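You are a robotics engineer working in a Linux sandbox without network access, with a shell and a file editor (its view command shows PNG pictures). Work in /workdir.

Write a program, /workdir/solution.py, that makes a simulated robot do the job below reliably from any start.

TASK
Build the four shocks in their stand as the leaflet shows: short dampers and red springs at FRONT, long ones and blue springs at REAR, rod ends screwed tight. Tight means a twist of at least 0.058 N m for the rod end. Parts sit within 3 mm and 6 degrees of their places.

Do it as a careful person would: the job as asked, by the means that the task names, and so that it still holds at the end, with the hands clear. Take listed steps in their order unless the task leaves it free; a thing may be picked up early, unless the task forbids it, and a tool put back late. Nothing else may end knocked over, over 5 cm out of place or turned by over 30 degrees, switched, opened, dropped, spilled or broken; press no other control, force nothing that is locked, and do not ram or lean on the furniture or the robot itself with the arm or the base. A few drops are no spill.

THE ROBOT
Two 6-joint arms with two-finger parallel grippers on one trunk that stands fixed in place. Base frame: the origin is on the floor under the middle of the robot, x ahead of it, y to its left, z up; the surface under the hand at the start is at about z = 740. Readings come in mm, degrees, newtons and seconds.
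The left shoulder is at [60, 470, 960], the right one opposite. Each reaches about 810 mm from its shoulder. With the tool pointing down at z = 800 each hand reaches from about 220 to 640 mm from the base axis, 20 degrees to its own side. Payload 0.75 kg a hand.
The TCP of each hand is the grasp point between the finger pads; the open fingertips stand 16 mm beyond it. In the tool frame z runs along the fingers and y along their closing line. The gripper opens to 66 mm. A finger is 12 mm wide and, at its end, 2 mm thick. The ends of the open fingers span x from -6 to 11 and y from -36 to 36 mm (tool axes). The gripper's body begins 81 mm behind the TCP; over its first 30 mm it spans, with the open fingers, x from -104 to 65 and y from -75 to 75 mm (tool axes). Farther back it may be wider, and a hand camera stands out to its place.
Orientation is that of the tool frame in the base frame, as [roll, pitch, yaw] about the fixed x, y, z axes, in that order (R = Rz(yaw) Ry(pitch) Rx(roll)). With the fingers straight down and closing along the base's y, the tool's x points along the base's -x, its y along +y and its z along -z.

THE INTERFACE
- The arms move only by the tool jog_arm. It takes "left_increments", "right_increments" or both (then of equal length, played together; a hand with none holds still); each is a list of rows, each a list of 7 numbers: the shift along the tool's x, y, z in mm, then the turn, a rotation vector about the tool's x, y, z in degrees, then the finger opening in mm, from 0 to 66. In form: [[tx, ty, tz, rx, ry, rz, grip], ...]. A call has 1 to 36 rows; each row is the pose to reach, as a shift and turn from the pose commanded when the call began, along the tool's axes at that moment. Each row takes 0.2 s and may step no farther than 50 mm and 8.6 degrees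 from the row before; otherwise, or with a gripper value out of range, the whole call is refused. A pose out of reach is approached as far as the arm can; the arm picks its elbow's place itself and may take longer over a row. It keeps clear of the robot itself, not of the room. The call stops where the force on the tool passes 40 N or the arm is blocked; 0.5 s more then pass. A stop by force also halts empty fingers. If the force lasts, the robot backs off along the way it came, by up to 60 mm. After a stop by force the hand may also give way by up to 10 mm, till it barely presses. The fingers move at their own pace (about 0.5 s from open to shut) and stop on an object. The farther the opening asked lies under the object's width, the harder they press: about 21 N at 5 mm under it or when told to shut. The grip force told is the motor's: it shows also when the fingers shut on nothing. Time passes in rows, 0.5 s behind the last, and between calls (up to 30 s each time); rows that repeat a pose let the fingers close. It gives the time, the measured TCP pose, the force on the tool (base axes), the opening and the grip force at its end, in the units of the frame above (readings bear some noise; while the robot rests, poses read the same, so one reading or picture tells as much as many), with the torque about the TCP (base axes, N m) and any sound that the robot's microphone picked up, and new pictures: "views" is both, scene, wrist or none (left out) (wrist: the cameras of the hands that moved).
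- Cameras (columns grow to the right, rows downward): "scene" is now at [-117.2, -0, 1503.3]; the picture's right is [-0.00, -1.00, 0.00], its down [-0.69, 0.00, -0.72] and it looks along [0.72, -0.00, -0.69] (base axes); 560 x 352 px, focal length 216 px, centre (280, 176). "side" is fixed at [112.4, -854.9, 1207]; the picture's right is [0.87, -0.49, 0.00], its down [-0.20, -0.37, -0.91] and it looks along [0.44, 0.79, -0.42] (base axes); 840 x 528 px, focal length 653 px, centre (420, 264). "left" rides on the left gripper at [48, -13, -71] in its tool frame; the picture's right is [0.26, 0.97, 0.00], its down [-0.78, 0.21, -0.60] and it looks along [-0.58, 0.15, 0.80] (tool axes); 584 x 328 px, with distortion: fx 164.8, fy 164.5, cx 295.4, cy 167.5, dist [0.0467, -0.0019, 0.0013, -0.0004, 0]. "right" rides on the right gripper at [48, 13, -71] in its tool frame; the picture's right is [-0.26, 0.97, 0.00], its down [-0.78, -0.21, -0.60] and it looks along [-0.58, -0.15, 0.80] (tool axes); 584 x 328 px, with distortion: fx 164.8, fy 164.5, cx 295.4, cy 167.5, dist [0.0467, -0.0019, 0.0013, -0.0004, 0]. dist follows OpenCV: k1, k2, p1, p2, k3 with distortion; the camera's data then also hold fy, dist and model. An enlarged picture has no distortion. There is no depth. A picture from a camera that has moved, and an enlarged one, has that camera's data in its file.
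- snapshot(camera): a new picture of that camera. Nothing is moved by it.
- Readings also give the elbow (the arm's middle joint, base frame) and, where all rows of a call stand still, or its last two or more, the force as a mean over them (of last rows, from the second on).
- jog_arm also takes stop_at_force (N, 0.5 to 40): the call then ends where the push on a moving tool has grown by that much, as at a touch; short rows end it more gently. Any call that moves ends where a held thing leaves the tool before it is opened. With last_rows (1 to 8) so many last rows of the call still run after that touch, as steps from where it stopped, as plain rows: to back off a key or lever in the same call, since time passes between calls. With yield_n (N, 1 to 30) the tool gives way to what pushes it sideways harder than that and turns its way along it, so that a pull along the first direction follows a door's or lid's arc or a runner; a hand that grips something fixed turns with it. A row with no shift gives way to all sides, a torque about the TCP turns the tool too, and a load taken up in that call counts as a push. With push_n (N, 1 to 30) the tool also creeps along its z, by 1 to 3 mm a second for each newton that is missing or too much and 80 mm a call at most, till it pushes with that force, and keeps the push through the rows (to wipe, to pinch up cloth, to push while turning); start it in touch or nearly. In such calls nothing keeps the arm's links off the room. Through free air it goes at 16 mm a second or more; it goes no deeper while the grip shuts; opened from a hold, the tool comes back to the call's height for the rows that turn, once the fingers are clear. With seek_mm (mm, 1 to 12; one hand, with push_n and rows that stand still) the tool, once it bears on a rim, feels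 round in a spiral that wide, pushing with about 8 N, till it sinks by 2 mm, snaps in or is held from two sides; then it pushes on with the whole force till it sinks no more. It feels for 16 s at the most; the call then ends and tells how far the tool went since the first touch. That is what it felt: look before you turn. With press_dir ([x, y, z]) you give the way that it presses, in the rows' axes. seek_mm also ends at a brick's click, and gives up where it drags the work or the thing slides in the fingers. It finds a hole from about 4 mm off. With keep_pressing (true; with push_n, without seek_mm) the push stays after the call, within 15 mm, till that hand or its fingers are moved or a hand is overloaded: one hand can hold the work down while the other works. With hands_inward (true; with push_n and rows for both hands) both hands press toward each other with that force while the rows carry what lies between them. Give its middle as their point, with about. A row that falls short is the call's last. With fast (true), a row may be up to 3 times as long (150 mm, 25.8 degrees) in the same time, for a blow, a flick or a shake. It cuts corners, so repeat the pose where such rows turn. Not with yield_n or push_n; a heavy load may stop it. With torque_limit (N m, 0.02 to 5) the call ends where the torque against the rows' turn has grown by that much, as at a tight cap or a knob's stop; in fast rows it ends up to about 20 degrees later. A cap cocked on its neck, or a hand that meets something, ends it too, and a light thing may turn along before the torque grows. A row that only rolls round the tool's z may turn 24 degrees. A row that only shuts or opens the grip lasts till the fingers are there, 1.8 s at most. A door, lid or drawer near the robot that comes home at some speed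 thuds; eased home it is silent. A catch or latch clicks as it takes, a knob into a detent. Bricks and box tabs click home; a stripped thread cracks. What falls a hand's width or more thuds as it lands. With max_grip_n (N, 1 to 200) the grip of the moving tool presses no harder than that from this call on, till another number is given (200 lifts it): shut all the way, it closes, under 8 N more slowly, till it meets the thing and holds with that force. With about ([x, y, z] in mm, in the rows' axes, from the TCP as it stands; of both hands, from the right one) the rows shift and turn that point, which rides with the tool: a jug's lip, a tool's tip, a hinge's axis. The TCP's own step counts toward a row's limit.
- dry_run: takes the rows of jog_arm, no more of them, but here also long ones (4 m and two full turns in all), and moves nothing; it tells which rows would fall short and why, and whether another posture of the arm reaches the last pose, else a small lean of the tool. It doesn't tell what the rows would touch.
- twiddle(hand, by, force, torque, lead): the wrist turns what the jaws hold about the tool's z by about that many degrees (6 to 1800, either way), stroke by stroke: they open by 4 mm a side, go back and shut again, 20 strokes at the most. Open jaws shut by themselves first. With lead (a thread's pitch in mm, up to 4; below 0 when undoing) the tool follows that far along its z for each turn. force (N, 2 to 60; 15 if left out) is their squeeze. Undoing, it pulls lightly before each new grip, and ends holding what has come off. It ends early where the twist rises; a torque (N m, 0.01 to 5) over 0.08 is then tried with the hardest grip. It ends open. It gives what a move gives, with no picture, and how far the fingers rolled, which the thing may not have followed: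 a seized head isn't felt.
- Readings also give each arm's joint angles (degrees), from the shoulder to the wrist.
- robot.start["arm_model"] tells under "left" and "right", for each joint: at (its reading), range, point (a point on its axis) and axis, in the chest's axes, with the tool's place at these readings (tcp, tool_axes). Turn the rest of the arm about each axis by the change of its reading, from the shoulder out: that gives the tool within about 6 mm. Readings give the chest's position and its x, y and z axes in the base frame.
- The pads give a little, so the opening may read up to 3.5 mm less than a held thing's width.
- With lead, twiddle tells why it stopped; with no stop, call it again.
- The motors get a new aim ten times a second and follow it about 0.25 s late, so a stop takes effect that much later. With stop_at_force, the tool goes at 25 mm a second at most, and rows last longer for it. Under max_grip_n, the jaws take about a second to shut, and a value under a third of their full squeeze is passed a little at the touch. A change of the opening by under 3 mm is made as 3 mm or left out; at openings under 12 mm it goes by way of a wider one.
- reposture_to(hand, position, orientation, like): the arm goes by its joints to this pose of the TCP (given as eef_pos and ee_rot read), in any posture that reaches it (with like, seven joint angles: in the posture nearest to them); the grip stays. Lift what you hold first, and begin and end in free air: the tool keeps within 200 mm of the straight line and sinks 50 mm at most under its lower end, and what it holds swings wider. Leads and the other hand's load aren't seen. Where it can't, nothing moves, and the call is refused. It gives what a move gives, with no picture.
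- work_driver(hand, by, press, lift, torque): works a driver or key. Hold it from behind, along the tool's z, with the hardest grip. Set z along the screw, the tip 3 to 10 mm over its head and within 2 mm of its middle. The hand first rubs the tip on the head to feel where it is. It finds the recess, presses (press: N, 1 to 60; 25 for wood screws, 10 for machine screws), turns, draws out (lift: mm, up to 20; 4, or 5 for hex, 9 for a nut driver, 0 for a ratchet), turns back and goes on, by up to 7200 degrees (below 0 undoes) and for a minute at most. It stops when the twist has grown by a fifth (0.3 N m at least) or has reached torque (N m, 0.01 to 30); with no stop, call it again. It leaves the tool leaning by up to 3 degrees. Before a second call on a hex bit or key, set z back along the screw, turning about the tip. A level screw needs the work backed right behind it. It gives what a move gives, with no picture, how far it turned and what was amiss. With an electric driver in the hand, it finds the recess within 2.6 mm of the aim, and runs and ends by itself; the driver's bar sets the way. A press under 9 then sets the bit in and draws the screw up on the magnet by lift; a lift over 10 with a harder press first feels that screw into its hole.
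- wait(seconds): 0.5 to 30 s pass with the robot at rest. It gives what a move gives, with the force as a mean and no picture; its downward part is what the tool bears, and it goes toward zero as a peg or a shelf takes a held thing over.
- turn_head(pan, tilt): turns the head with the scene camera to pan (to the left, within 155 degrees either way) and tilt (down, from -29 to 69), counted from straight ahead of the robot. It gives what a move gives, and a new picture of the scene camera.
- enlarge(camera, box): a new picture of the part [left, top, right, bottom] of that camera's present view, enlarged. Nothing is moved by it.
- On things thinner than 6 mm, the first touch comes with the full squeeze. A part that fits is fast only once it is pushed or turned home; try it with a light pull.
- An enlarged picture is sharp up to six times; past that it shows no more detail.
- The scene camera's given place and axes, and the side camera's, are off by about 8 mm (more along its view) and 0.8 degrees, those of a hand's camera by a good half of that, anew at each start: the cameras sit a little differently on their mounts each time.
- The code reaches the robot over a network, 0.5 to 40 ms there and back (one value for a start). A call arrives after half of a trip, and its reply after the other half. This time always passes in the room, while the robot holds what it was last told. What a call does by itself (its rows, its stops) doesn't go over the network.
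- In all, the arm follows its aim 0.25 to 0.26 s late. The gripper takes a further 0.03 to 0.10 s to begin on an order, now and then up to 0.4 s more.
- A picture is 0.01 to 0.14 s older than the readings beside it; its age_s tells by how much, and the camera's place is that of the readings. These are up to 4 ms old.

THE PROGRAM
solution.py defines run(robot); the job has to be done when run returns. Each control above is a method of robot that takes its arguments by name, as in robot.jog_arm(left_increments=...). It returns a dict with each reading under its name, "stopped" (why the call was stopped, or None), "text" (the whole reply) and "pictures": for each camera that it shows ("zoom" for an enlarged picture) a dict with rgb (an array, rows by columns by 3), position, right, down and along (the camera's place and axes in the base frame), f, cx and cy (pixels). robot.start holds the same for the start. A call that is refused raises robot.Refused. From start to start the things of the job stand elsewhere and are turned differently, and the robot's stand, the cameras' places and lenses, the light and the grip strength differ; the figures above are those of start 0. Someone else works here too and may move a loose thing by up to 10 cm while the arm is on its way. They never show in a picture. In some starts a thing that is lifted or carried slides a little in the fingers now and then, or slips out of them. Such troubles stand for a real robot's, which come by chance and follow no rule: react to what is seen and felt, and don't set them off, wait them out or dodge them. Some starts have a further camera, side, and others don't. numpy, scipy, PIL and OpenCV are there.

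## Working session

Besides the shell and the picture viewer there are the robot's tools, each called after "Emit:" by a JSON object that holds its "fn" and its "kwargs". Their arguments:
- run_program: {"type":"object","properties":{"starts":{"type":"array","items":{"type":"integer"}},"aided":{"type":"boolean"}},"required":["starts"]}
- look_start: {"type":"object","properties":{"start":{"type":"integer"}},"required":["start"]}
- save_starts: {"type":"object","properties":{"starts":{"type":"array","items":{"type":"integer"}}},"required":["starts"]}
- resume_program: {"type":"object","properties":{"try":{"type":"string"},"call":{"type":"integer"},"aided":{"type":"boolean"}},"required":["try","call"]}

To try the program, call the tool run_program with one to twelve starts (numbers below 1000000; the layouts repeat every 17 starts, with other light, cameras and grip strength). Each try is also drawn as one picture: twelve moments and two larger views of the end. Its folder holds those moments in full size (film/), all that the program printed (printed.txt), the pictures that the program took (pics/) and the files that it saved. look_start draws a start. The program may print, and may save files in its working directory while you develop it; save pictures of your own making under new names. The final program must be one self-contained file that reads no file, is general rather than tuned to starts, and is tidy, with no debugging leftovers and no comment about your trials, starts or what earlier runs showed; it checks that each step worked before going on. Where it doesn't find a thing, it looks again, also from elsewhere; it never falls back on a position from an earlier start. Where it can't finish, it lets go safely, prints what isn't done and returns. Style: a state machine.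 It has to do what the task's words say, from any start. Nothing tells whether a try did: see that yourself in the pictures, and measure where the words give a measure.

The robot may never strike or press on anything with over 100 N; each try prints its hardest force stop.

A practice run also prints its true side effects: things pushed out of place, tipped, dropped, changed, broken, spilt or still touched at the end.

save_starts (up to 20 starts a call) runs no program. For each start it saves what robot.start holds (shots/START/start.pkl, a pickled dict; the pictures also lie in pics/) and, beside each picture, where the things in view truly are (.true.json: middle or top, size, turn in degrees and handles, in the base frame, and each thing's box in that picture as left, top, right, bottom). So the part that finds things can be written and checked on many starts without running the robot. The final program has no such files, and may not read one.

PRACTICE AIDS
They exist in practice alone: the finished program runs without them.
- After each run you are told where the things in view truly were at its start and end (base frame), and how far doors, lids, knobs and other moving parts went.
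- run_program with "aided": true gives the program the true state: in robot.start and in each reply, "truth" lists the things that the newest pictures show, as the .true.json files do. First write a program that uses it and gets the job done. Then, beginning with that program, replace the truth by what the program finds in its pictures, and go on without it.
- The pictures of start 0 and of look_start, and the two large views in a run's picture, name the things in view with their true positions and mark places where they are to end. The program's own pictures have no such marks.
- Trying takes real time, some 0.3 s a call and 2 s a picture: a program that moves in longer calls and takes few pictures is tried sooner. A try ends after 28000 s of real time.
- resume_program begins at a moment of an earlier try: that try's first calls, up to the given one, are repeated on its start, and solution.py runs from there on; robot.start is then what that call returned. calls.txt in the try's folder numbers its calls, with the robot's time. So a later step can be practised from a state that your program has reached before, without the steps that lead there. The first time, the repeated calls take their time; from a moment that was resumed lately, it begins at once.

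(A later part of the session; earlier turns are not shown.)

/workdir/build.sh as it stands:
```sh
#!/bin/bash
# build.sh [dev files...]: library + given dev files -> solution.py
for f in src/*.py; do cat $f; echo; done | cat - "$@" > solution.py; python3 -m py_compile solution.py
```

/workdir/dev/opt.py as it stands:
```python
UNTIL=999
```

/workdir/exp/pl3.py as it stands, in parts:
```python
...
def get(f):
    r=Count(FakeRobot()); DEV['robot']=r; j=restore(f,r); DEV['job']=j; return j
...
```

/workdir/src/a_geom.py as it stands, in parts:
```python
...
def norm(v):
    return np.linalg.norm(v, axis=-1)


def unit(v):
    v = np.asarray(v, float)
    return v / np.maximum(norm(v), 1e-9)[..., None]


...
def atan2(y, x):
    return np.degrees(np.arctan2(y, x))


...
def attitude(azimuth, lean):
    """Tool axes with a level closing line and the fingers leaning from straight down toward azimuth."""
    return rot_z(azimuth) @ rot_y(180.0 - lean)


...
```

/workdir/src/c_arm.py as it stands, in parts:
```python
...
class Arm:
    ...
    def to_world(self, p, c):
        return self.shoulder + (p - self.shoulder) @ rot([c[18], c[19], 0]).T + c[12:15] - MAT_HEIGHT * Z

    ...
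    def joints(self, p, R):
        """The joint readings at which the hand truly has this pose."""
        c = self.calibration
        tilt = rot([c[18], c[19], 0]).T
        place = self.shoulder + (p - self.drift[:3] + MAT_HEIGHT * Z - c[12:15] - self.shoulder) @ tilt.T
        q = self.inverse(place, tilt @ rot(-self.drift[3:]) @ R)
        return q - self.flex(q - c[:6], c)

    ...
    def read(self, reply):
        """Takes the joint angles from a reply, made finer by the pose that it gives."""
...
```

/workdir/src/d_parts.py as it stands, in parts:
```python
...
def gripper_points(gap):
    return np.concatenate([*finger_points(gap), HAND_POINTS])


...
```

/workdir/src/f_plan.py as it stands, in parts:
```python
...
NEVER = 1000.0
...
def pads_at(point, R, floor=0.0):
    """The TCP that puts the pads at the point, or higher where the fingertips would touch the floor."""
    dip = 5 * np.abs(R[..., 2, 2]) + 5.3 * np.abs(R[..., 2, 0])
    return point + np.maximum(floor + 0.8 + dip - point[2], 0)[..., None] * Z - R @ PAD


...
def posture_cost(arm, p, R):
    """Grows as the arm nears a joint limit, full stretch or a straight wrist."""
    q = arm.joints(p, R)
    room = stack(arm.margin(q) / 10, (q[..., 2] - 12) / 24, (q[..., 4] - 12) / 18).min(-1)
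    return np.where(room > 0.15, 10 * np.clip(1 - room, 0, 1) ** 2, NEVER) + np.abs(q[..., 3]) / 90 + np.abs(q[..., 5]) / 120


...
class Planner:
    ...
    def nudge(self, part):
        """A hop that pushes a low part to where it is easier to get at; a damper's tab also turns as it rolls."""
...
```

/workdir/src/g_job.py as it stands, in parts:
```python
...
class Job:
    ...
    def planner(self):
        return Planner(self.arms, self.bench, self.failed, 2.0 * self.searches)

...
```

```bash
cd /workdir && sed -n 1,175p src/c_arm.py; ls exp
```

```text
# ---------------------------------------------------------------- arms

LIGHT_GRIP, FULL_GRIP = 7.0, 200.0    # N
EMPTY = 1.0    # shut fingers with a smaller gap hold nothing


class Arm:
    """One arm: its kinematics, their calibration, and moves that allow for the joints' friction.

    Joint vectors hold waist, shoulder, elbow, forearm roll, wrist pitch and wrist roll.
    """

    # Standard errors of the joint zeros, the camera's seat, the base's place, the links' flex and the base's tilt.
    DOUBT = np.r_[[3.0] * 6, [4.0] * 3, [0.5] * 3, 50.0, 50.0, 10.0, [1.0] * 3, 0.3, 0.3]
    # Per joint: lag = sag + sag per load + direction * (play + play per load), and how far each term is in doubt.
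    FRICTION = np.array([[0, 0, 0.15, 0], [0, -1.65, 0.15, 1.15], [0, -0.3, 0.2, 0.2],
                         [0, -0.8, 0.2, 0.1], [0, -0.3, 0.2, 0.1], [0, 0, 0.2, 0]])
    FRICTION_DOUBT = np.outer([0.05, 0.3, 0.15, 0.12, 0.12, 0.08], [0.7, 1.0, 0.5, 0.7])

    def __init__(self, robot, side):
        self.robot, self.side = robot, side
        start = robot.start
        model = start["arm_model"][side]
        used = [0, 1, 3, 4, 5, 6]
        shoulder, elbow, wrist = np.array(model["point"])[[1, 3, 5]]
        self.shoulder = shoulder + start["chest position"]
        self.lengths = norm(np.array([elbow - shoulder, wrist - elbow, model["tcp"] - wrist]))
        bend = angle(elbow - shoulder, Z) * np.sign((elbow - shoulder)[:2] @ (wrist - shoulder)[:2]) - model["at"][1]
        self.mirror = model["axis"][0][2]
        self.signs = np.array([self.mirror, 1, 1, self.mirror, 1, self.mirror])
        self.zeros = np.array([0, bend, -bend, 0, 0, 0])
        self.limits = np.array(model["range"])[used] + self.zeros[:, None]
        self.limits[2, 0], self.limits[4, 0] = 4.0, 2.0
        self.used = used
        self.calibration = np.zeros(len(self.DOUBT))
        self.sightings = []
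        self.held, self.adrift = None, True
        self.drift = np.zeros(6)
        self.read(start)
        self.aim = self.forward(self.q)
        self.grip, self.force = self.gap, FULL_GRIP
        camera, (p, R) = View(start["pictures"][side]), self.aim
        self.camera_seat = R.T @ (camera.p - p), R.T @ camera.R
        self.friction = self.FRICTION.copy()
        self.friction_doubt = np.array([np.diag(row ** 2) for row in self.FRICTION_DOUBT])

    # --- kinematics as the motors read them

    def chain(self, q):
        upper = rot_z(q[..., 0]) @ rot_y(q[..., 1])
        fore = upper @ rot_y(q[..., 2])
        R = fore @ rot_z(q[..., 3]) @ rot_y(q[..., 4]) @ rot_z(q[..., 5])
        elbow = self.shoulder + self.lengths[0] * upper[..., 2]
        wrist = elbow + self.lengths[1] * fore[..., 2]
        return elbow, wrist, wrist + self.lengths[2] * R[..., 2], R

    def forward(self, q):
        return self.chain(q)[2:]

    def inverse(self, p, R):
        a, b, c = self.lengths
        d = p - c * R[..., 2] - self.shoulder
        elbow = np.degrees(np.arccos(np.clip((dot(d, d) - a * a - b * b) / (2 * a * b), -1, 1)))
        waist = atan2(d[..., 1], d[..., 0])
        shoulder = atan2(norm(d[..., :2]), d[..., 2]) - atan2(b * sin(elbow), a + b * cos(elbow))
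        M = (rot_z(waist) @ rot_y(shoulder + elbow)).mT @ R
        return stack(waist, shoulder, elbow, atan2(M[..., 1, 2], M[..., 0, 2]),
                     atan2(norm(M[..., :2, 2]), M[..., 2, 2]), atan2(M[..., 2, 1], -M[..., 2, 0]))

    def load(self, q):
        """Gravity's lever on each joint, about 1 at full stretch."""
        elbow, wrist, p, R = self.chain(q)
        out, middle, moment = heading(q[..., 0]), (wrist + p) / 2, np.cross(R[..., 2], -Z)
        return stack(0, dot(middle - self.shoulder, out) / 600, dot(middle - elbow, out) / 350,
                     dot(moment, unit(wrist - elbow)), dot(moment, (R @ rot_z(-q[..., 5]))[..., 1]), 0)

    # --- calibrated kinematics

    def flex(self, q, c):
        return c[:6] + np.r_[0, c[15], c[16], c[17], c[17], 0] * self.load(q)

    def to_world(self, p, c):
        return self.shoulder + (p - self.shoulder) @ rot([c[18], c[19], 0]).T + c[12:15] - MAT_HEIGHT * Z

    def model_pose(self, q, c):
        p, R = self.forward(q + self.flex(q, c))
        return self.to_world(p, c), rot([c[18], c[19], 0]) @ R

    def camera_in_tool(self, c=None):
        c = self.calibration if c is None else c
        return self.camera_seat[0] + c[6:9], rot(c[9:12]) @ self.camera_seat[1]

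    def pose(self):
        """The hand's true pose in the world."""
        p, R = self.model_pose(self.q, self.calibration)
        return p + self.drift[:3], rot(self.drift[3:]) @ R

    def camera(self):
        (p, R), (seat, axes) = self.pose(), self.camera_in_tool()
        return p + R @ seat, R @ axes

    def joints(self, p, R):
        """The joint readings at which the hand truly has this pose."""
        c = self.calibration
        tilt = rot([c[18], c[19], 0]).T
        place = self.shoulder + (p - self.drift[:3] + MAT_HEIGHT * Z - c[12:15] - self.shoulder) @ tilt.T
        q = self.inverse(place, tilt @ rot(-self.drift[3:]) @ R)
        return q - self.flex(q - c[:6], c)

    def links(self, q):
        """Points along the arm's two links, in the world."""
        elbow, wrist = self.chain(q)[:2]
        return self.to_world(np.r_[np.linspace(self.shoulder, elbow, 6), np.linspace(elbow, wrist, 8)], self.calibration)

    def margin(self, q):
        """Degrees left to the nearest joint limit or singular posture."""
        return np.minimum(q - self.limits[:, 0], self.limits[:, 1] - q).min(-1)

    def calibrate(self):
        def misfit(c):
            seat, axes = self.camera_in_tool(c)
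            rows = [c / self.DOUBT]
            for q, seen_p, seen_R, errors in self.sightings:
                p, R = self.model_pose(q, c)
                rows.append(np.r_[seen_p - p - R @ seat, rotvec(seen_R @ (R @ axes).T)]
                            / np.hypot(errors, [0.3, 0.3, 0.3, 0.08, 0.08, 0.08]))
            return np.concatenate(rows)

        fit = least_squares(misfit, self.calibration, loss="soft_l1", f_scale=2.0, x_scale=self.DOUBT, max_nfev=15)
        self.calibration, self.drift = fit.x, np.zeros(6)

    # --- readings and pictures

    def read(self, reply):
        """Takes the joint angles from a reply, made finer by the pose that it gives."""
        q = np.array(reply[self.side + "_joint angles"])[self.used] * self.signs + self.zeros
        seen_p = np.array(reply[self.side + "_eef_pos"])
        seen_R = Rotation.from_euler("xyz", reply[self.side + "_ee_rot"], degrees=True).as_matrix()

        def misfit(joints):
            p, R = self.forward(joints)
            return np.r_[(seen_p - p) / 0.06, rotvec(seen_R @ R.T) / 0.04, (q - joints) / 0.04]

        error = misfit(q)
        slope = np.array([error - misfit(q + 0.01 * e) for e in np.eye(6)]).T / 0.01
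        self.q = q + np.linalg.lstsq(slope, error, rcond=None)[0]
        self.gap = reply[self.side + "_finger_gap"]
        self.reply = reply

    def placed(self, picture, mat=None):
        """The picture as a view in the world; the pose read with it brings the joints up to date."""
        view = View(picture, mat)
        R = view.R @ self.camera_seat[1].T
        p = view.p - R @ self.camera_seat[0]
        self.q = self.q + wrap(self.inverse(p, R) - self.inverse(*self.forward(self.q)))
        view.p, view.R = self.camera()
        self.hide_fingers(view)
        return view

    def hide_fingers(self, view):
        p, R = self.pose()
        for finger in finger_points(self.gap, zs=(16, 0, -20, -40, -54)):
            view.block(finger @ R.T + p, 0.6 * view.scale(p))

    def look(self, doubt=1.0):
        """A wide picture; where it shows the grid, the hand's pose is corrected by it."""
        view = self.placed(self.robot.snapshot(camera=self.side)["pictures"][self.side])
        view.errors = GridLocator(view).locate(doubt)
        if view.errors is not None and doubt <= 1:
            p, R = self.camera()
            known = np.array([0.6, 0.6, 0.6, 0.15, 0.15, 0.15]) ** 2
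            gain = known / (known + view.errors ** 2)
            turn = gain[3:] * rotvec(view.R @ R.T)
            shift = gain[:3] * (view.p - p) + np.cross(np.radians(turn), self.pose()[0] - p)
            self.drift = self.drift + np.r_[shift, turn]
an1.py
an2.py
an3.py
an4.py
an5.py
an6.py
an7.py
base.py
c1.py
c2.py
c3.py
c4.py
cam1.py
carve.py
cp1.py
d1.py
d2.py
d3.py
e1.py
e61.py
e62.py
e63.py
e64.py
e70.py
e71.py
e72.py
ed.py
f1.py
f2.py
f3.py
fr.py
g1.py
g2.py
g3.py
grid.py
k1.py
k2.py
k3.py
k4.py
kin.py
ld1.py
ld2.py
lib.py
m1.py
ms1.py
ms2.py
n1.py
p70.py
pl1.py
pl2.py
pl3.py
pl4.py
pl5.py
plot.py
rect.py
s1.py
s2.py
s3.py
s4.py
s5.py
st1.py
st11.py
st2.py
st3.py
st6.py
sv1.py
tm.py
tq1.py
tq2.py
tq3.py
v1.py
z1.py
z2.py
z3.py
z4.py
```

```bash
cd /workdir && cat exp/pl5.py | head -40; grep -n "def gripper_points" -B22 -A16 src/*.py | cut -d- -f3- | cut -c1-140; sed -n 175,324p src/c_arm.py
```

```text
exec(open('/workdir/exp/pl4.py').read().split("if __name__=='__main__':\n  for n in range(int")[0])
def draw(j,t=''):
    B=j.bench; I=np.full((620,1000,3),255,np.uint8); f=lambda p:(int(500-p[1]),int(880-p[0]))
    for s in B.stand_slabs()+B.leaflet+list(B.boards.values()):
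        c=patch(*s.half,0)[[0,1,3,2]]@rot_z(s.yaw).T+s.middle; cv2.polylines(I,[np.array([f(p) for p in c])],True,(120,120,120))
        for q in s.pegs(): cv2.circle(I,f(q),2,(0,150,0),-1)
    for p in B.loose+B.mounted():
        for x,y,z,r in p.beads(): cv2.circle(I,f((x,y)),int(r),dict(damper=(0,0,0),spring=(255,0,0),cup=(0,180,180)).get(p.kind,(200,0,200)))
    return label(I[:,150:850],t)
if __name__=='__main__':
  ims=[]
  for n in map(int,sys.argv[1:]):
    j=make(n); ims.append(draw(j,str(n))); k,out=simulate(j,1); print(n,' | '.join(out)); ims.append(draw(j)); pickle.dump(0,open('/tmp/x','wb'))
    P=[p for p in j.bench.loose][0]; pl=j.planner(); print('floor',P.floor(),'route',pl.route(P).cost,'pinch',pl.pinch(P,j.bench.obstacles(P)).cost,'nudge',pl.nudge(P).cost,'hard',pl.hardship(P,j.bench.obstacles(P)))
    j0=make(n); P=min(j0.bench.loose,key=lambda q:norm(q.p-P.p)); pl=j0.planner(); print('at first: later',pl.route(P,later=True).cost,'fetch',pl.route(P,True).cost,'pinch',pl.pinch(P,j0.bench.obstacles(P)).cost,'nudge',pl.nudge(P).cost,j0.bench.stand_slabs()[0].aside(P.p))
  save(ims)

def block(xs, ys, zs, step):
    """Points over the surface of a box."""
    axes = [np.linspace(low, high, int((high - low) / step) + 2) for low, high in (xs, ys, zs)]
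    points = np.stack(np.meshgrid(*axes), -1).reshape(-1, 3)
    return points[((points == points.min(0)) | (points == points.max(0))).any(1)]


PAD = np.array([2.7, 0.0, 11.0])    # middle of the fingertips' pads in the tool frame
FINGER = np.array([[-68, -30, 26, 5, 31], [-40, -27, 26, 4, 29], [-20, -18, 18, 3, 19],
                   [0, -9, 12, 1, 9], [16, -2, 8, 0, 2]], float)    # z, x from, x to, y from, y to
HAND = [((-40, 30), (-76, 76), (-108, -68)), ((-45, 28), (-32, 32), (-240, -108)),
        ((-117, -55), (-28, 28), (-152, -92)), ((36, 62), (-24, 24), (-90, -71))]
HAND_POINTS = np.concatenate([block(*box, step=24) for box in HAND])


def finger_points(gap, zs=(16, 12, 7, 1, -6, -14, -22, -31, -40, -54, -68)):
    x0, x1, y0, y1 = (np.interp(zs, FINGER[:, 0], column) for column in FINGER.T[1:])
    finger = np.concatenate([stack(x, y + gap / 2, zs) for x in (x0, (x0 + x1) / 2, x1) for y in (y0, y1)])
    return finger, finger * [1, -1, 1]


src/d_parts.py:43:def gripper_points(gap):
    return np.concatenate([*finger_points(gap), HAND_POINTS])


def beyond(*excess):
    """Signed distance from a box, given how far a point lies outside it along each axis."""
    excess = stack(*excess)
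    return norm(np.maximum(excess, 0)) + np.minimum(excess.max(-1), 0)


def gripper_distance(points, gap):
    """How far these points, given in the tool's frame, are from the hand."""
    x, y, z = points[..., 0], np.abs(points[..., 1]), points[..., 2]
    x0, x1, y0, y1 = (np.interp(z, FINGER[:, 0], column) for column in FINGER.T[1:])
    boxes = [((x0, x1), (y0 + gap / 2, y1 + gap / 2), FINGER[[0, -1], 0])] + HAND
    return np.min([beyond(*(np.maximum(low - v, v - high) for v, (low, high) in zip((x, y, z), box))) for box in boxes], 0)

            self.drift = self.drift + np.r_[shift, turn]
            view.p, view.R = self.camera()
        return view

    def enlarged(self, wide, middle, half):
        middle = np.clip(middle, half, wide.size - half)
        box = [int(round(x)) for x in np.r_[middle - half, middle + half]]
        return self.placed(self.robot.enlarge(camera=self.side, box=box)["pictures"]["zoom"], wide.mat).lit_like(wide)

    def zoom(self, wide, points, margin=6.0, most=6.0):
        """An enlarged picture that holds these world points with a margin (mm) round them."""
        points = np.atleast_2d(points)
        wide.p, wide.R = self.camera()
        local = (points - wide.p) @ wide.R
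        uv = wide.pixels(local)
        pad = margin * wide.focal[0] / max(local[:, 2].min(), 20.0)
        middle = (uv.min(0) + uv.max(0)) / 2
        half = wide.size / 2 * np.clip(((np.ptp(uv, axis=0) + 2 * pad) / wide.size).max(), 1 / most, 0.9)
        view = self.enlarged(wide, middle, half)
        view.demand = 0.25
        return view

    def panorama(self, power=4.2):
        """The half of the wide view that the shut fingers leave free, stitched from enlarged pictures."""
        wide = self.placed(self.robot.snapshot(camera=self.side)["pictures"][self.side])
        focal, half = power * wide.focal[0], wide.size / (2 * power)
        size = (focal * np.array([3.0, 1.1])).astype(int)
        lens = np.array([[focal, 0, 1.5 * focal], [0, focal, focal], [0, 0, 1]])
        rgb, best = np.zeros((size[1], size[0], 3), np.float32), np.zeros(size[::-1], np.uint8)
        inland = np.minimum.outer(*(np.minimum(np.arange(n), np.arange(n)[::-1]) for n in wide.size[::-1])).astype(np.uint8)
        for v in np.linspace(half[1], wide.centre[1] - 0.5 * half[1], 3):
            for u in np.linspace(1.25 * half[0], wide.size[0] - 1.25 * half[0], 5):
                tile = self.enlarged(wide, np.array([u, v]), half)
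                (fx, fy), (cx, cy) = tile.focal, tile.centre
                warp = lens @ self.camera()[1].T @ tile.R @ np.linalg.inv([[fx, 0, cx], [0, fy, cy], [0, 0, 1]])
                depth = cv2.warpPerspective(inland, warp, size)
                rgb[depth > best] = cv2.warpPerspective(tile.rgb, warp, size)[depth > best]
                best = np.maximum(best, depth)
        p, R = self.camera()
        view = View(dict(rgb=rgb, f=focal, cx=lens[0, 2] + 0.5, cy=lens[1, 2] + 0.5, position=p,
                         right=R[:, 0], down=R[:, 1], along=R[:, 2]), wide.mat)
        view.blocked[best < 2] = 255
        self.hide_fingers(view)
        view.errors = GridLocator(view).locate(1.0)
        view.rgb = cv2.convertScaleAbs(view.rgb)
        return view

    # --- moves

    def lag_terms(self, q, direction):
        load = self.load(q)
        return np.c_[np.ones(6), load, direction, direction * np.abs(load)]

    def lag(self, q, direction):
        """How far the command has to lead the joints while they slide that way (0: stay put)."""
        return (self.friction * self.lag_terms(q, direction)).sum(1)

    def jitter(self):
        """Standard error, in each joint, of the aim that the motors get."""
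        p, R = self.forward(self.q)
        shaken = [self.inverse(p + 0.3 * e, R) for e in np.eye(3)] + [self.inverse(p, rot(0.25 * e) @ R) for e in np.eye(3)]
        return norm(wrap(np.array(shaken) - self.inverse(p, R)).T)

    def learn_friction(self, lag, direction, pushed):
        terms, jitter = self.lag_terms(self.q, direction), self.jitter()
        for j in np.flatnonzero(pushed):
            doubt = self.friction_doubt[j] + np.diag((0.06 * self.FRICTION_DOUBT[j]) ** 2)
            variance = terms[j] @ doubt @ terms[j] + jitter[j] ** 2 + 0.06 ** 2
            surprise = lag[j] - self.friction[j] @ terms[j]
            gain = doubt @ terms[j] / (variance * max(1.0, surprise ** 2 / variance / 4))
            self.friction[j] += gain * surprise
            self.friction_doubt[j] = doubt - np.outer(gain, terms[j] @ doubt)

    def send(self, commands):
        """Plays (joints, opening) commands, one a row, with rows put between those too far apart."""
        poses, (p0, R0) = [], self.aim
        for q, grip in commands:
            p, R = self.forward(np.clip(q, self.limits[:, 0] + 0.05, self.limits[:, 1] - 0.05))
            turn = rotvec(R0.T @ R)
            steps = int(max(norm(p - p0) / 48, norm(turn) / 8.4)) + 1
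            poses += [(p0 + (p - p0) * k / steps, R0 @ rot(turn * k / steps), grip) for k in range(1, steps + 1)]
            p0, R0 = p, R
        while poses:
            count = len(poses) if len(poses) <= 36 else min(36, len(poses) - 6)
            (p0, R0), batch, poses = self.aim, poses[:count], poses[count:]
            far = [k for k, pose in enumerate(batch) if norm(rotvec(R0.T @ pose[1])) > 150]
            if far:
                batch, poses = batch[:far[0]], batch[far[0]:] + poses
            rows = [[*map(float, np.r_[R0.T @ (p - p0), rotvec(R0.T @ R)]), min(float(grip), 66.0)] for p, R, grip in batch]
            reply = self.robot.jog_arm(**{self.side + "_increments": rows})
            self.aim, self.grip = batch[-1][:2], batch[-1][2]
            self.read(reply)
            p, R = self.forward(self.q)
            if reply["stopped"] or norm(p - self.aim[0]) > 70 or norm(rotvec(R @ self.aim[1].T)) > 14:
                self.aim, self.adrift = (p, R), True
                raise Trouble(f"the {self.side} arm was held up: {reply['stopped'] or 'it fell short'}")

    def anchor(self, q):
        """Goes to a posture by an absolute command, after which the aim is known exactly."""
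        p, R = self.forward(q)
        joints = np.zeros(7)
        joints[self.used] = (q - self.zeros) * self.signs
        self.read(self.robot.reposture_to(hand=self.side, position=p.tolist(), like=joints.tolist(),
                                          orientation=Rotation.from_matrix(R).as_euler("xyz", degrees=True).tolist()))
        self.aim, self.adrift = (p, R), False

    def regain(self):
        """After a stop the aim is not known: lifts the hand clear and anchors it there."""
        if self.adrift:
            self.shift(45 * Z)
            self.anchor(self.q + self.lag(self.q, np.zeros(6)))

    def leading(self, path, grip):
        """The commands that draw the joints along these postures, and the way in which each joint slides last."""
        commands, last, direction = [], self.q, np.zeros(6)
        for q in path:
            step = q - last
            moving = np.abs(step) > 0.02
            direction = np.where(moving, np.sign(step), direction)
            last = np.where(moving, q, last)
            commands.append((q + self.lag(q, direction), grip))
        return commands, direction

    def glide(self, path, grip=None, dwell=3, free=True):
        """Follows a list of joint postures and ends with the command in the middle of the joints' play."""
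        grip = self.grip if grip is None else grip
        (commands, direction), goal = self.leading(path, grip), path[-1]
        self.send(commands + commands[-1:] * dwell + [(goal + self.lag(goal, np.zeros(6)), grip)])
        if free:
            self.learn_friction(commands[-1][0] - self.q, direction, (direction != 0) & (np.abs(self.q - goal) < 2.5))

    def relax(self):
        """Takes off whatever force the hand exerts."""
        self.send([(self.q + self.lag(self.q, np.zeros(6)), self.grip)])

    def line(self, poses, step=25.0, start=None):
        """Joint postures along straight pieces through these poses."""
        path, (p0, R0) = [], start or self.pose()
        for p, R in poses:
            turn = rotvec(R0.T @ R)
            steps = int(max(norm(p - p0) / step, norm(turn) / min(7.0, step))) + 1
            path += [self.joints(p0 + (p - p0) * k / steps, R0 @ rot(turn * k / steps)) for k in range(1, steps + 1)]
            p0, R0 = p, R
        return path

    def sweep(self, q0, q1):
        """Postures along a straight line in the joints."""
        steps = int(max(np.abs(q1 - q0) / [3.5, 3.5, 4, 5, 5, 6.5])) + 1
        return [q0 + (q1 - q0) * k / steps for k in range(1, steps + 1)]
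```

```bash
cd /workdir && ./build.sh dev/hooks.py dev/opt.py && sed -n 1,30p exp/pl4.py | cut -c1-200 && cat exp/base.py | head -30
```

```text
exec(open('/workdir/exp/pl3.py').read().split("if __name__")[0])
import time
F=firsts()
def make(seed):
    g=np.random.default_rng(seed); U=g.uniform
    src=get(F[g.integers(17)]).bench; src2=get(F[g.integers(17)]).bench; j=get(F[g.integers(17)]); B=j.bench
    while True:
        sy=50.*g.integers(-1,3); B.stand=(np.array([g.choice([505,505,505,555.,455]),sy,B.stand[0][2]]),np.eye(3))
        yaw=U(-10,14); B.leaflet=[Slab(np.array([U(758,827),sy+U(-100,120),0]),yaw,(92,222),300,.3)]
        rack=Slab(np.array([U(560,630),sy+U(170,320),0]),U(-18,12),src.boards[RACK_TOP].half,RACK_TOP)
        board=Slab(np.array([U(460,710),sy-U(230,330),0]),U(-40,30),src2.boards[BOARD_TOP].half,BOARD_TOP)
        ok=True
        for s in (rack,board):
            pts=block((-s.half[0],s.half[0]),(-s.half[1],s.half[1]),(0,1),8)@rot_z(s.yaw).T+s.middle
            ok&=min(o.aside(pts).min() for o in B.stand_slabs()+B.leaflet)>8
        if not ok: continue
        B.boards={RACK_TOP:rack,BOARD_TOP:board}; B.loose=[]
        for S,top,kind in((src,RACK_TOP,'damper'),(src2,BOARD_TOP,'rod end')):
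            a,b=S.boards[top],B.boards[top]; T=rot_z(b.yaw-a.yaw)
            B.loose+=[p.moved(b.middle+T@(p.p-a.middle),T@p.R) for p in S.loose if p.kind==kind]
        if min(o.aside(p.at(12)) for p in B.loose for o in B.stand_slabs()+B.leaflet)>14: break
    for kind,long in [('spring',0),('spring',0),('spring',1),('spring',1)]+[('cup',0)]*4:
        while True:
            p=np.array([U(340,650),sy+U(60,400),0]) if kind=='spring' else np.array([U(290,760),sy+U(-450,120),0])
            if min(norm((p-A.shoulder)[:2]) for A in j.arms)>720 or abs(p[1])>490: continue
            if min(o.aside(p) for o in B.stand_slabs()+B.leaflet+[rack,board])>24 and all(norm((q.at(q.middle)-p)[:2])>40 for q in B.loose): break
        B.loose.append(Part(kind,bool(long),p))
    return j
def simulate(j,every=False):
    B=j.bench; out=[]
import numpy as np, pickle, time
from PIL import Image
from scipy.spatial.transform import Rotation as Rot
def rpy(a): return Rot.from_euler('xyz', a, degrees=True).as_matrix()
def rv(v): return Rot.from_rotvec(np.radians(v)).as_matrix()
def logr(R): return np.degrees(Rot.from_matrix(R).as_rotvec())
def Rz(a): return rv([0,0,a])
DOWN=np.diag([-1.,1,-1])
LOG=[]
class Arm:
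    def __init__(s, robot, side):
        s.r=robot; s.side=side; s.read(robot.start); s.cp=s.p.copy(); s.cR=s.R.copy(); s.g=s.gap
    def read(s, r):
        s.p=np.array(r[s.side+'_eef_pos']); s.R=rpy(r[s.side+'_ee_rot']); s.q=np.array(r[s.side+'_joint angles']); s.f=np.array(r[s.side+'_contact_force']); s.gap=r[s.side+'_finger_gap']; s.last=r
    def row(s,p,R,g):
        return [float(x) for x in list(s.cR.T@(p-s.cp))+list(logr(s.cR.T@R))+[g]]
    def path(s, poses, **kw):
        rows=[s.row(*x) for x in poses]
        r=s.r.jog_arm(**{s.side+'_increments':rows},**kw)
        s.cp,s.cR,s.g=poses[-1]; s.cp=np.array(s.cp,float)
        s.read(r)
        LOG.append(dict(side=s.side,cp=s.cp.copy(),cR=s.cR.copy(),r={k:v for k,v in r.items() if k!='pictures'}))
        return r
    def go(s,p,R=None,g=None,step=30,hold=0,**kw):
        p=np.array(p,float); R=s.cR if R is None else R; g=s.g if g is None else g
        w=logr(s.cR.T@R); n=int(max(1,np.ceil(np.linalg.norm(p-s.cp)/step),np.ceil(np.linalg.norm(w)/8)))
        P=[(s.cp+(p-s.cp)*k/n, s.cR@rv(w*k/n), g) for k in range(1,n+1)]+[(p,R,g)]*hold
        while len(P)>36:
            s.path(P[:36]); P=P[36:]
        return s.path(P,**kw)
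```

```bash
cd /workdir && sed -n 1,14p exp/pl3.py | cut -c1-200; ls runs/088_start157/ck* | tail -3; cat > exp/r1.py <<'EOF'
exec(open('/workdir/exp/pl3.py').read().split("if __name__")[0])
j=get('/workdir/runs/088_start157/ck17.pkl'); B=j.bench; A=j.arms[0]
cup=[p for p in B.loose if p.kind=='cup'][0]; print(cup.p,cup.waist,cup.height,cup.opening,A.shoulder,A.lengths,A.calibration[12:15],A.limits.T)
print('leaflet',[(s.middle,s.yaw,s.half) for s in B.leaflet])
base=A.to_world(A.shoulder,A.calibration); d=unit((cup.p-base)*[1,1,0]); az=atan2(d[1],d[0]); print('dist',norm((cup.p-base)[:2]),az,base)
for lean in (30,35,40,45,50,55,60):
    R=attitude(az,lean); out=[]
    hand=gripper_points(cup.opening)
    for r in np.arange(680,820,2.):
        pt=base*[1,1,0]+r*d+cup.waist*Z; p=pads_at(pt,R,0.); q=A.joints(p,R)
        out.append((r,q[2],posture_cost(A,p,R),A.joints(p+130*Z,R)[2]))
    out=np.array(out); low=(hand@R.T+p)[hand[:,2]<-10][:,2].min()
    print(lean,'body low %.0f'%low,'max r by cost',out[out[:,2]<NEVER][-1,0],'elbow>10',out[out[:,1]>10][-1,0],'elbow>5',out[out[:,1]>5][-1,0], 'lifted elbow',out[out[:,1]>10][-1,3].round())
print(j.planner().nudge(cup).cost)
EOF
python3 exp/r1.py
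```

```text
exec(open('/workdir/exp/lib.py').read())
def firsts():
    out={}
    for f in sorted(glob.glob('/workdir/runs/0[5-7]*_start*/ck1.pkl')):
        n=int(f.split('start')[1].split('/')[0]); out[n%17]=f
    return out
def get(f):
    r=Count(FakeRobot()); DEV['robot']=r; j=restore(f,r); DEV['job']=j; return j
if __name__=='__main__':
  for n,f in sorted(firsts().items()):
    B=get(f).bench; b=B.boards
    print(n,'stand',B.stand[0][:2].round(),'leaf',B.leaflet[0].middle[:2].round(),B.leaflet[0].yaw,' '.join('%s %s %.0f'%('rack' if t==22 else 'board',s.middle[:2].round(),s.yaw) for t,s in sorted(b.i
  for k in ('spring','cup'):
    P=np.array([p.p[:2] for f in firsts().values() for p in get(f).bench.loose if p.kind==k]); print(k,P.min(0),P.max(0),np.percentile(P,[10,50,90],axis=0).T)
runs/088_start157/ck7.pkl
runs/088_start157/ck8.pkl
runs/088_start157/ck9.pkl
[ 814.75 -337.25   -0.05] 9.2 14 36 [  60. -470.  960.] [305.81 300.06 199.82] [3.74 3.23 0.7 ] [[-175.    -92.78    4.   -175.      2.   -175.  ]
 [ 175.     81.22  166.78  175.    126.    175.  ]]
leaflet [(array([759.47,  56.41,   0.  ]), np.float64(5.0), (92, 222))]
dist 762.0957318338188 9.784953436571126 [  63.74 -466.77  220.7 ]
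30 body low 24 max r by cost 690.0 elbow>10 704.0 elbow>5 706.0 lifted elbow -0.0
35 body low 22 max r by cost 704.0 elbow>10 720.0 elbow>5 722.0 lifted elbow -0.0
40 body low 20 max r by cost 714.0 elbow>10 734.0 elbow>5 736.0 lifted elbow -0.0
45 body low 17 max r by cost 724.0 elbow>10 746.0 elbow>5 748.0 lifted elbow 10.0Traceback (most recent call last):
  File "/workdir/exp/r1.py", line 13, in <module>
    print(lean,'body low %.0f'%low,'max r by cost',out[out[:,2]<NEVER][-1,0],'elbow>10',out[out[:,1]>10][-1,0],'elbow>5',out[out[:,1]>5][-1,0], 'lifted elbow',out[out[:,1]>10][-1,3].round())
                                                   ~~~~~~~~~~~~~~~~~~~^^^^^^
IndexError: index -1 is out of bounds for axis 0 with size 0
```

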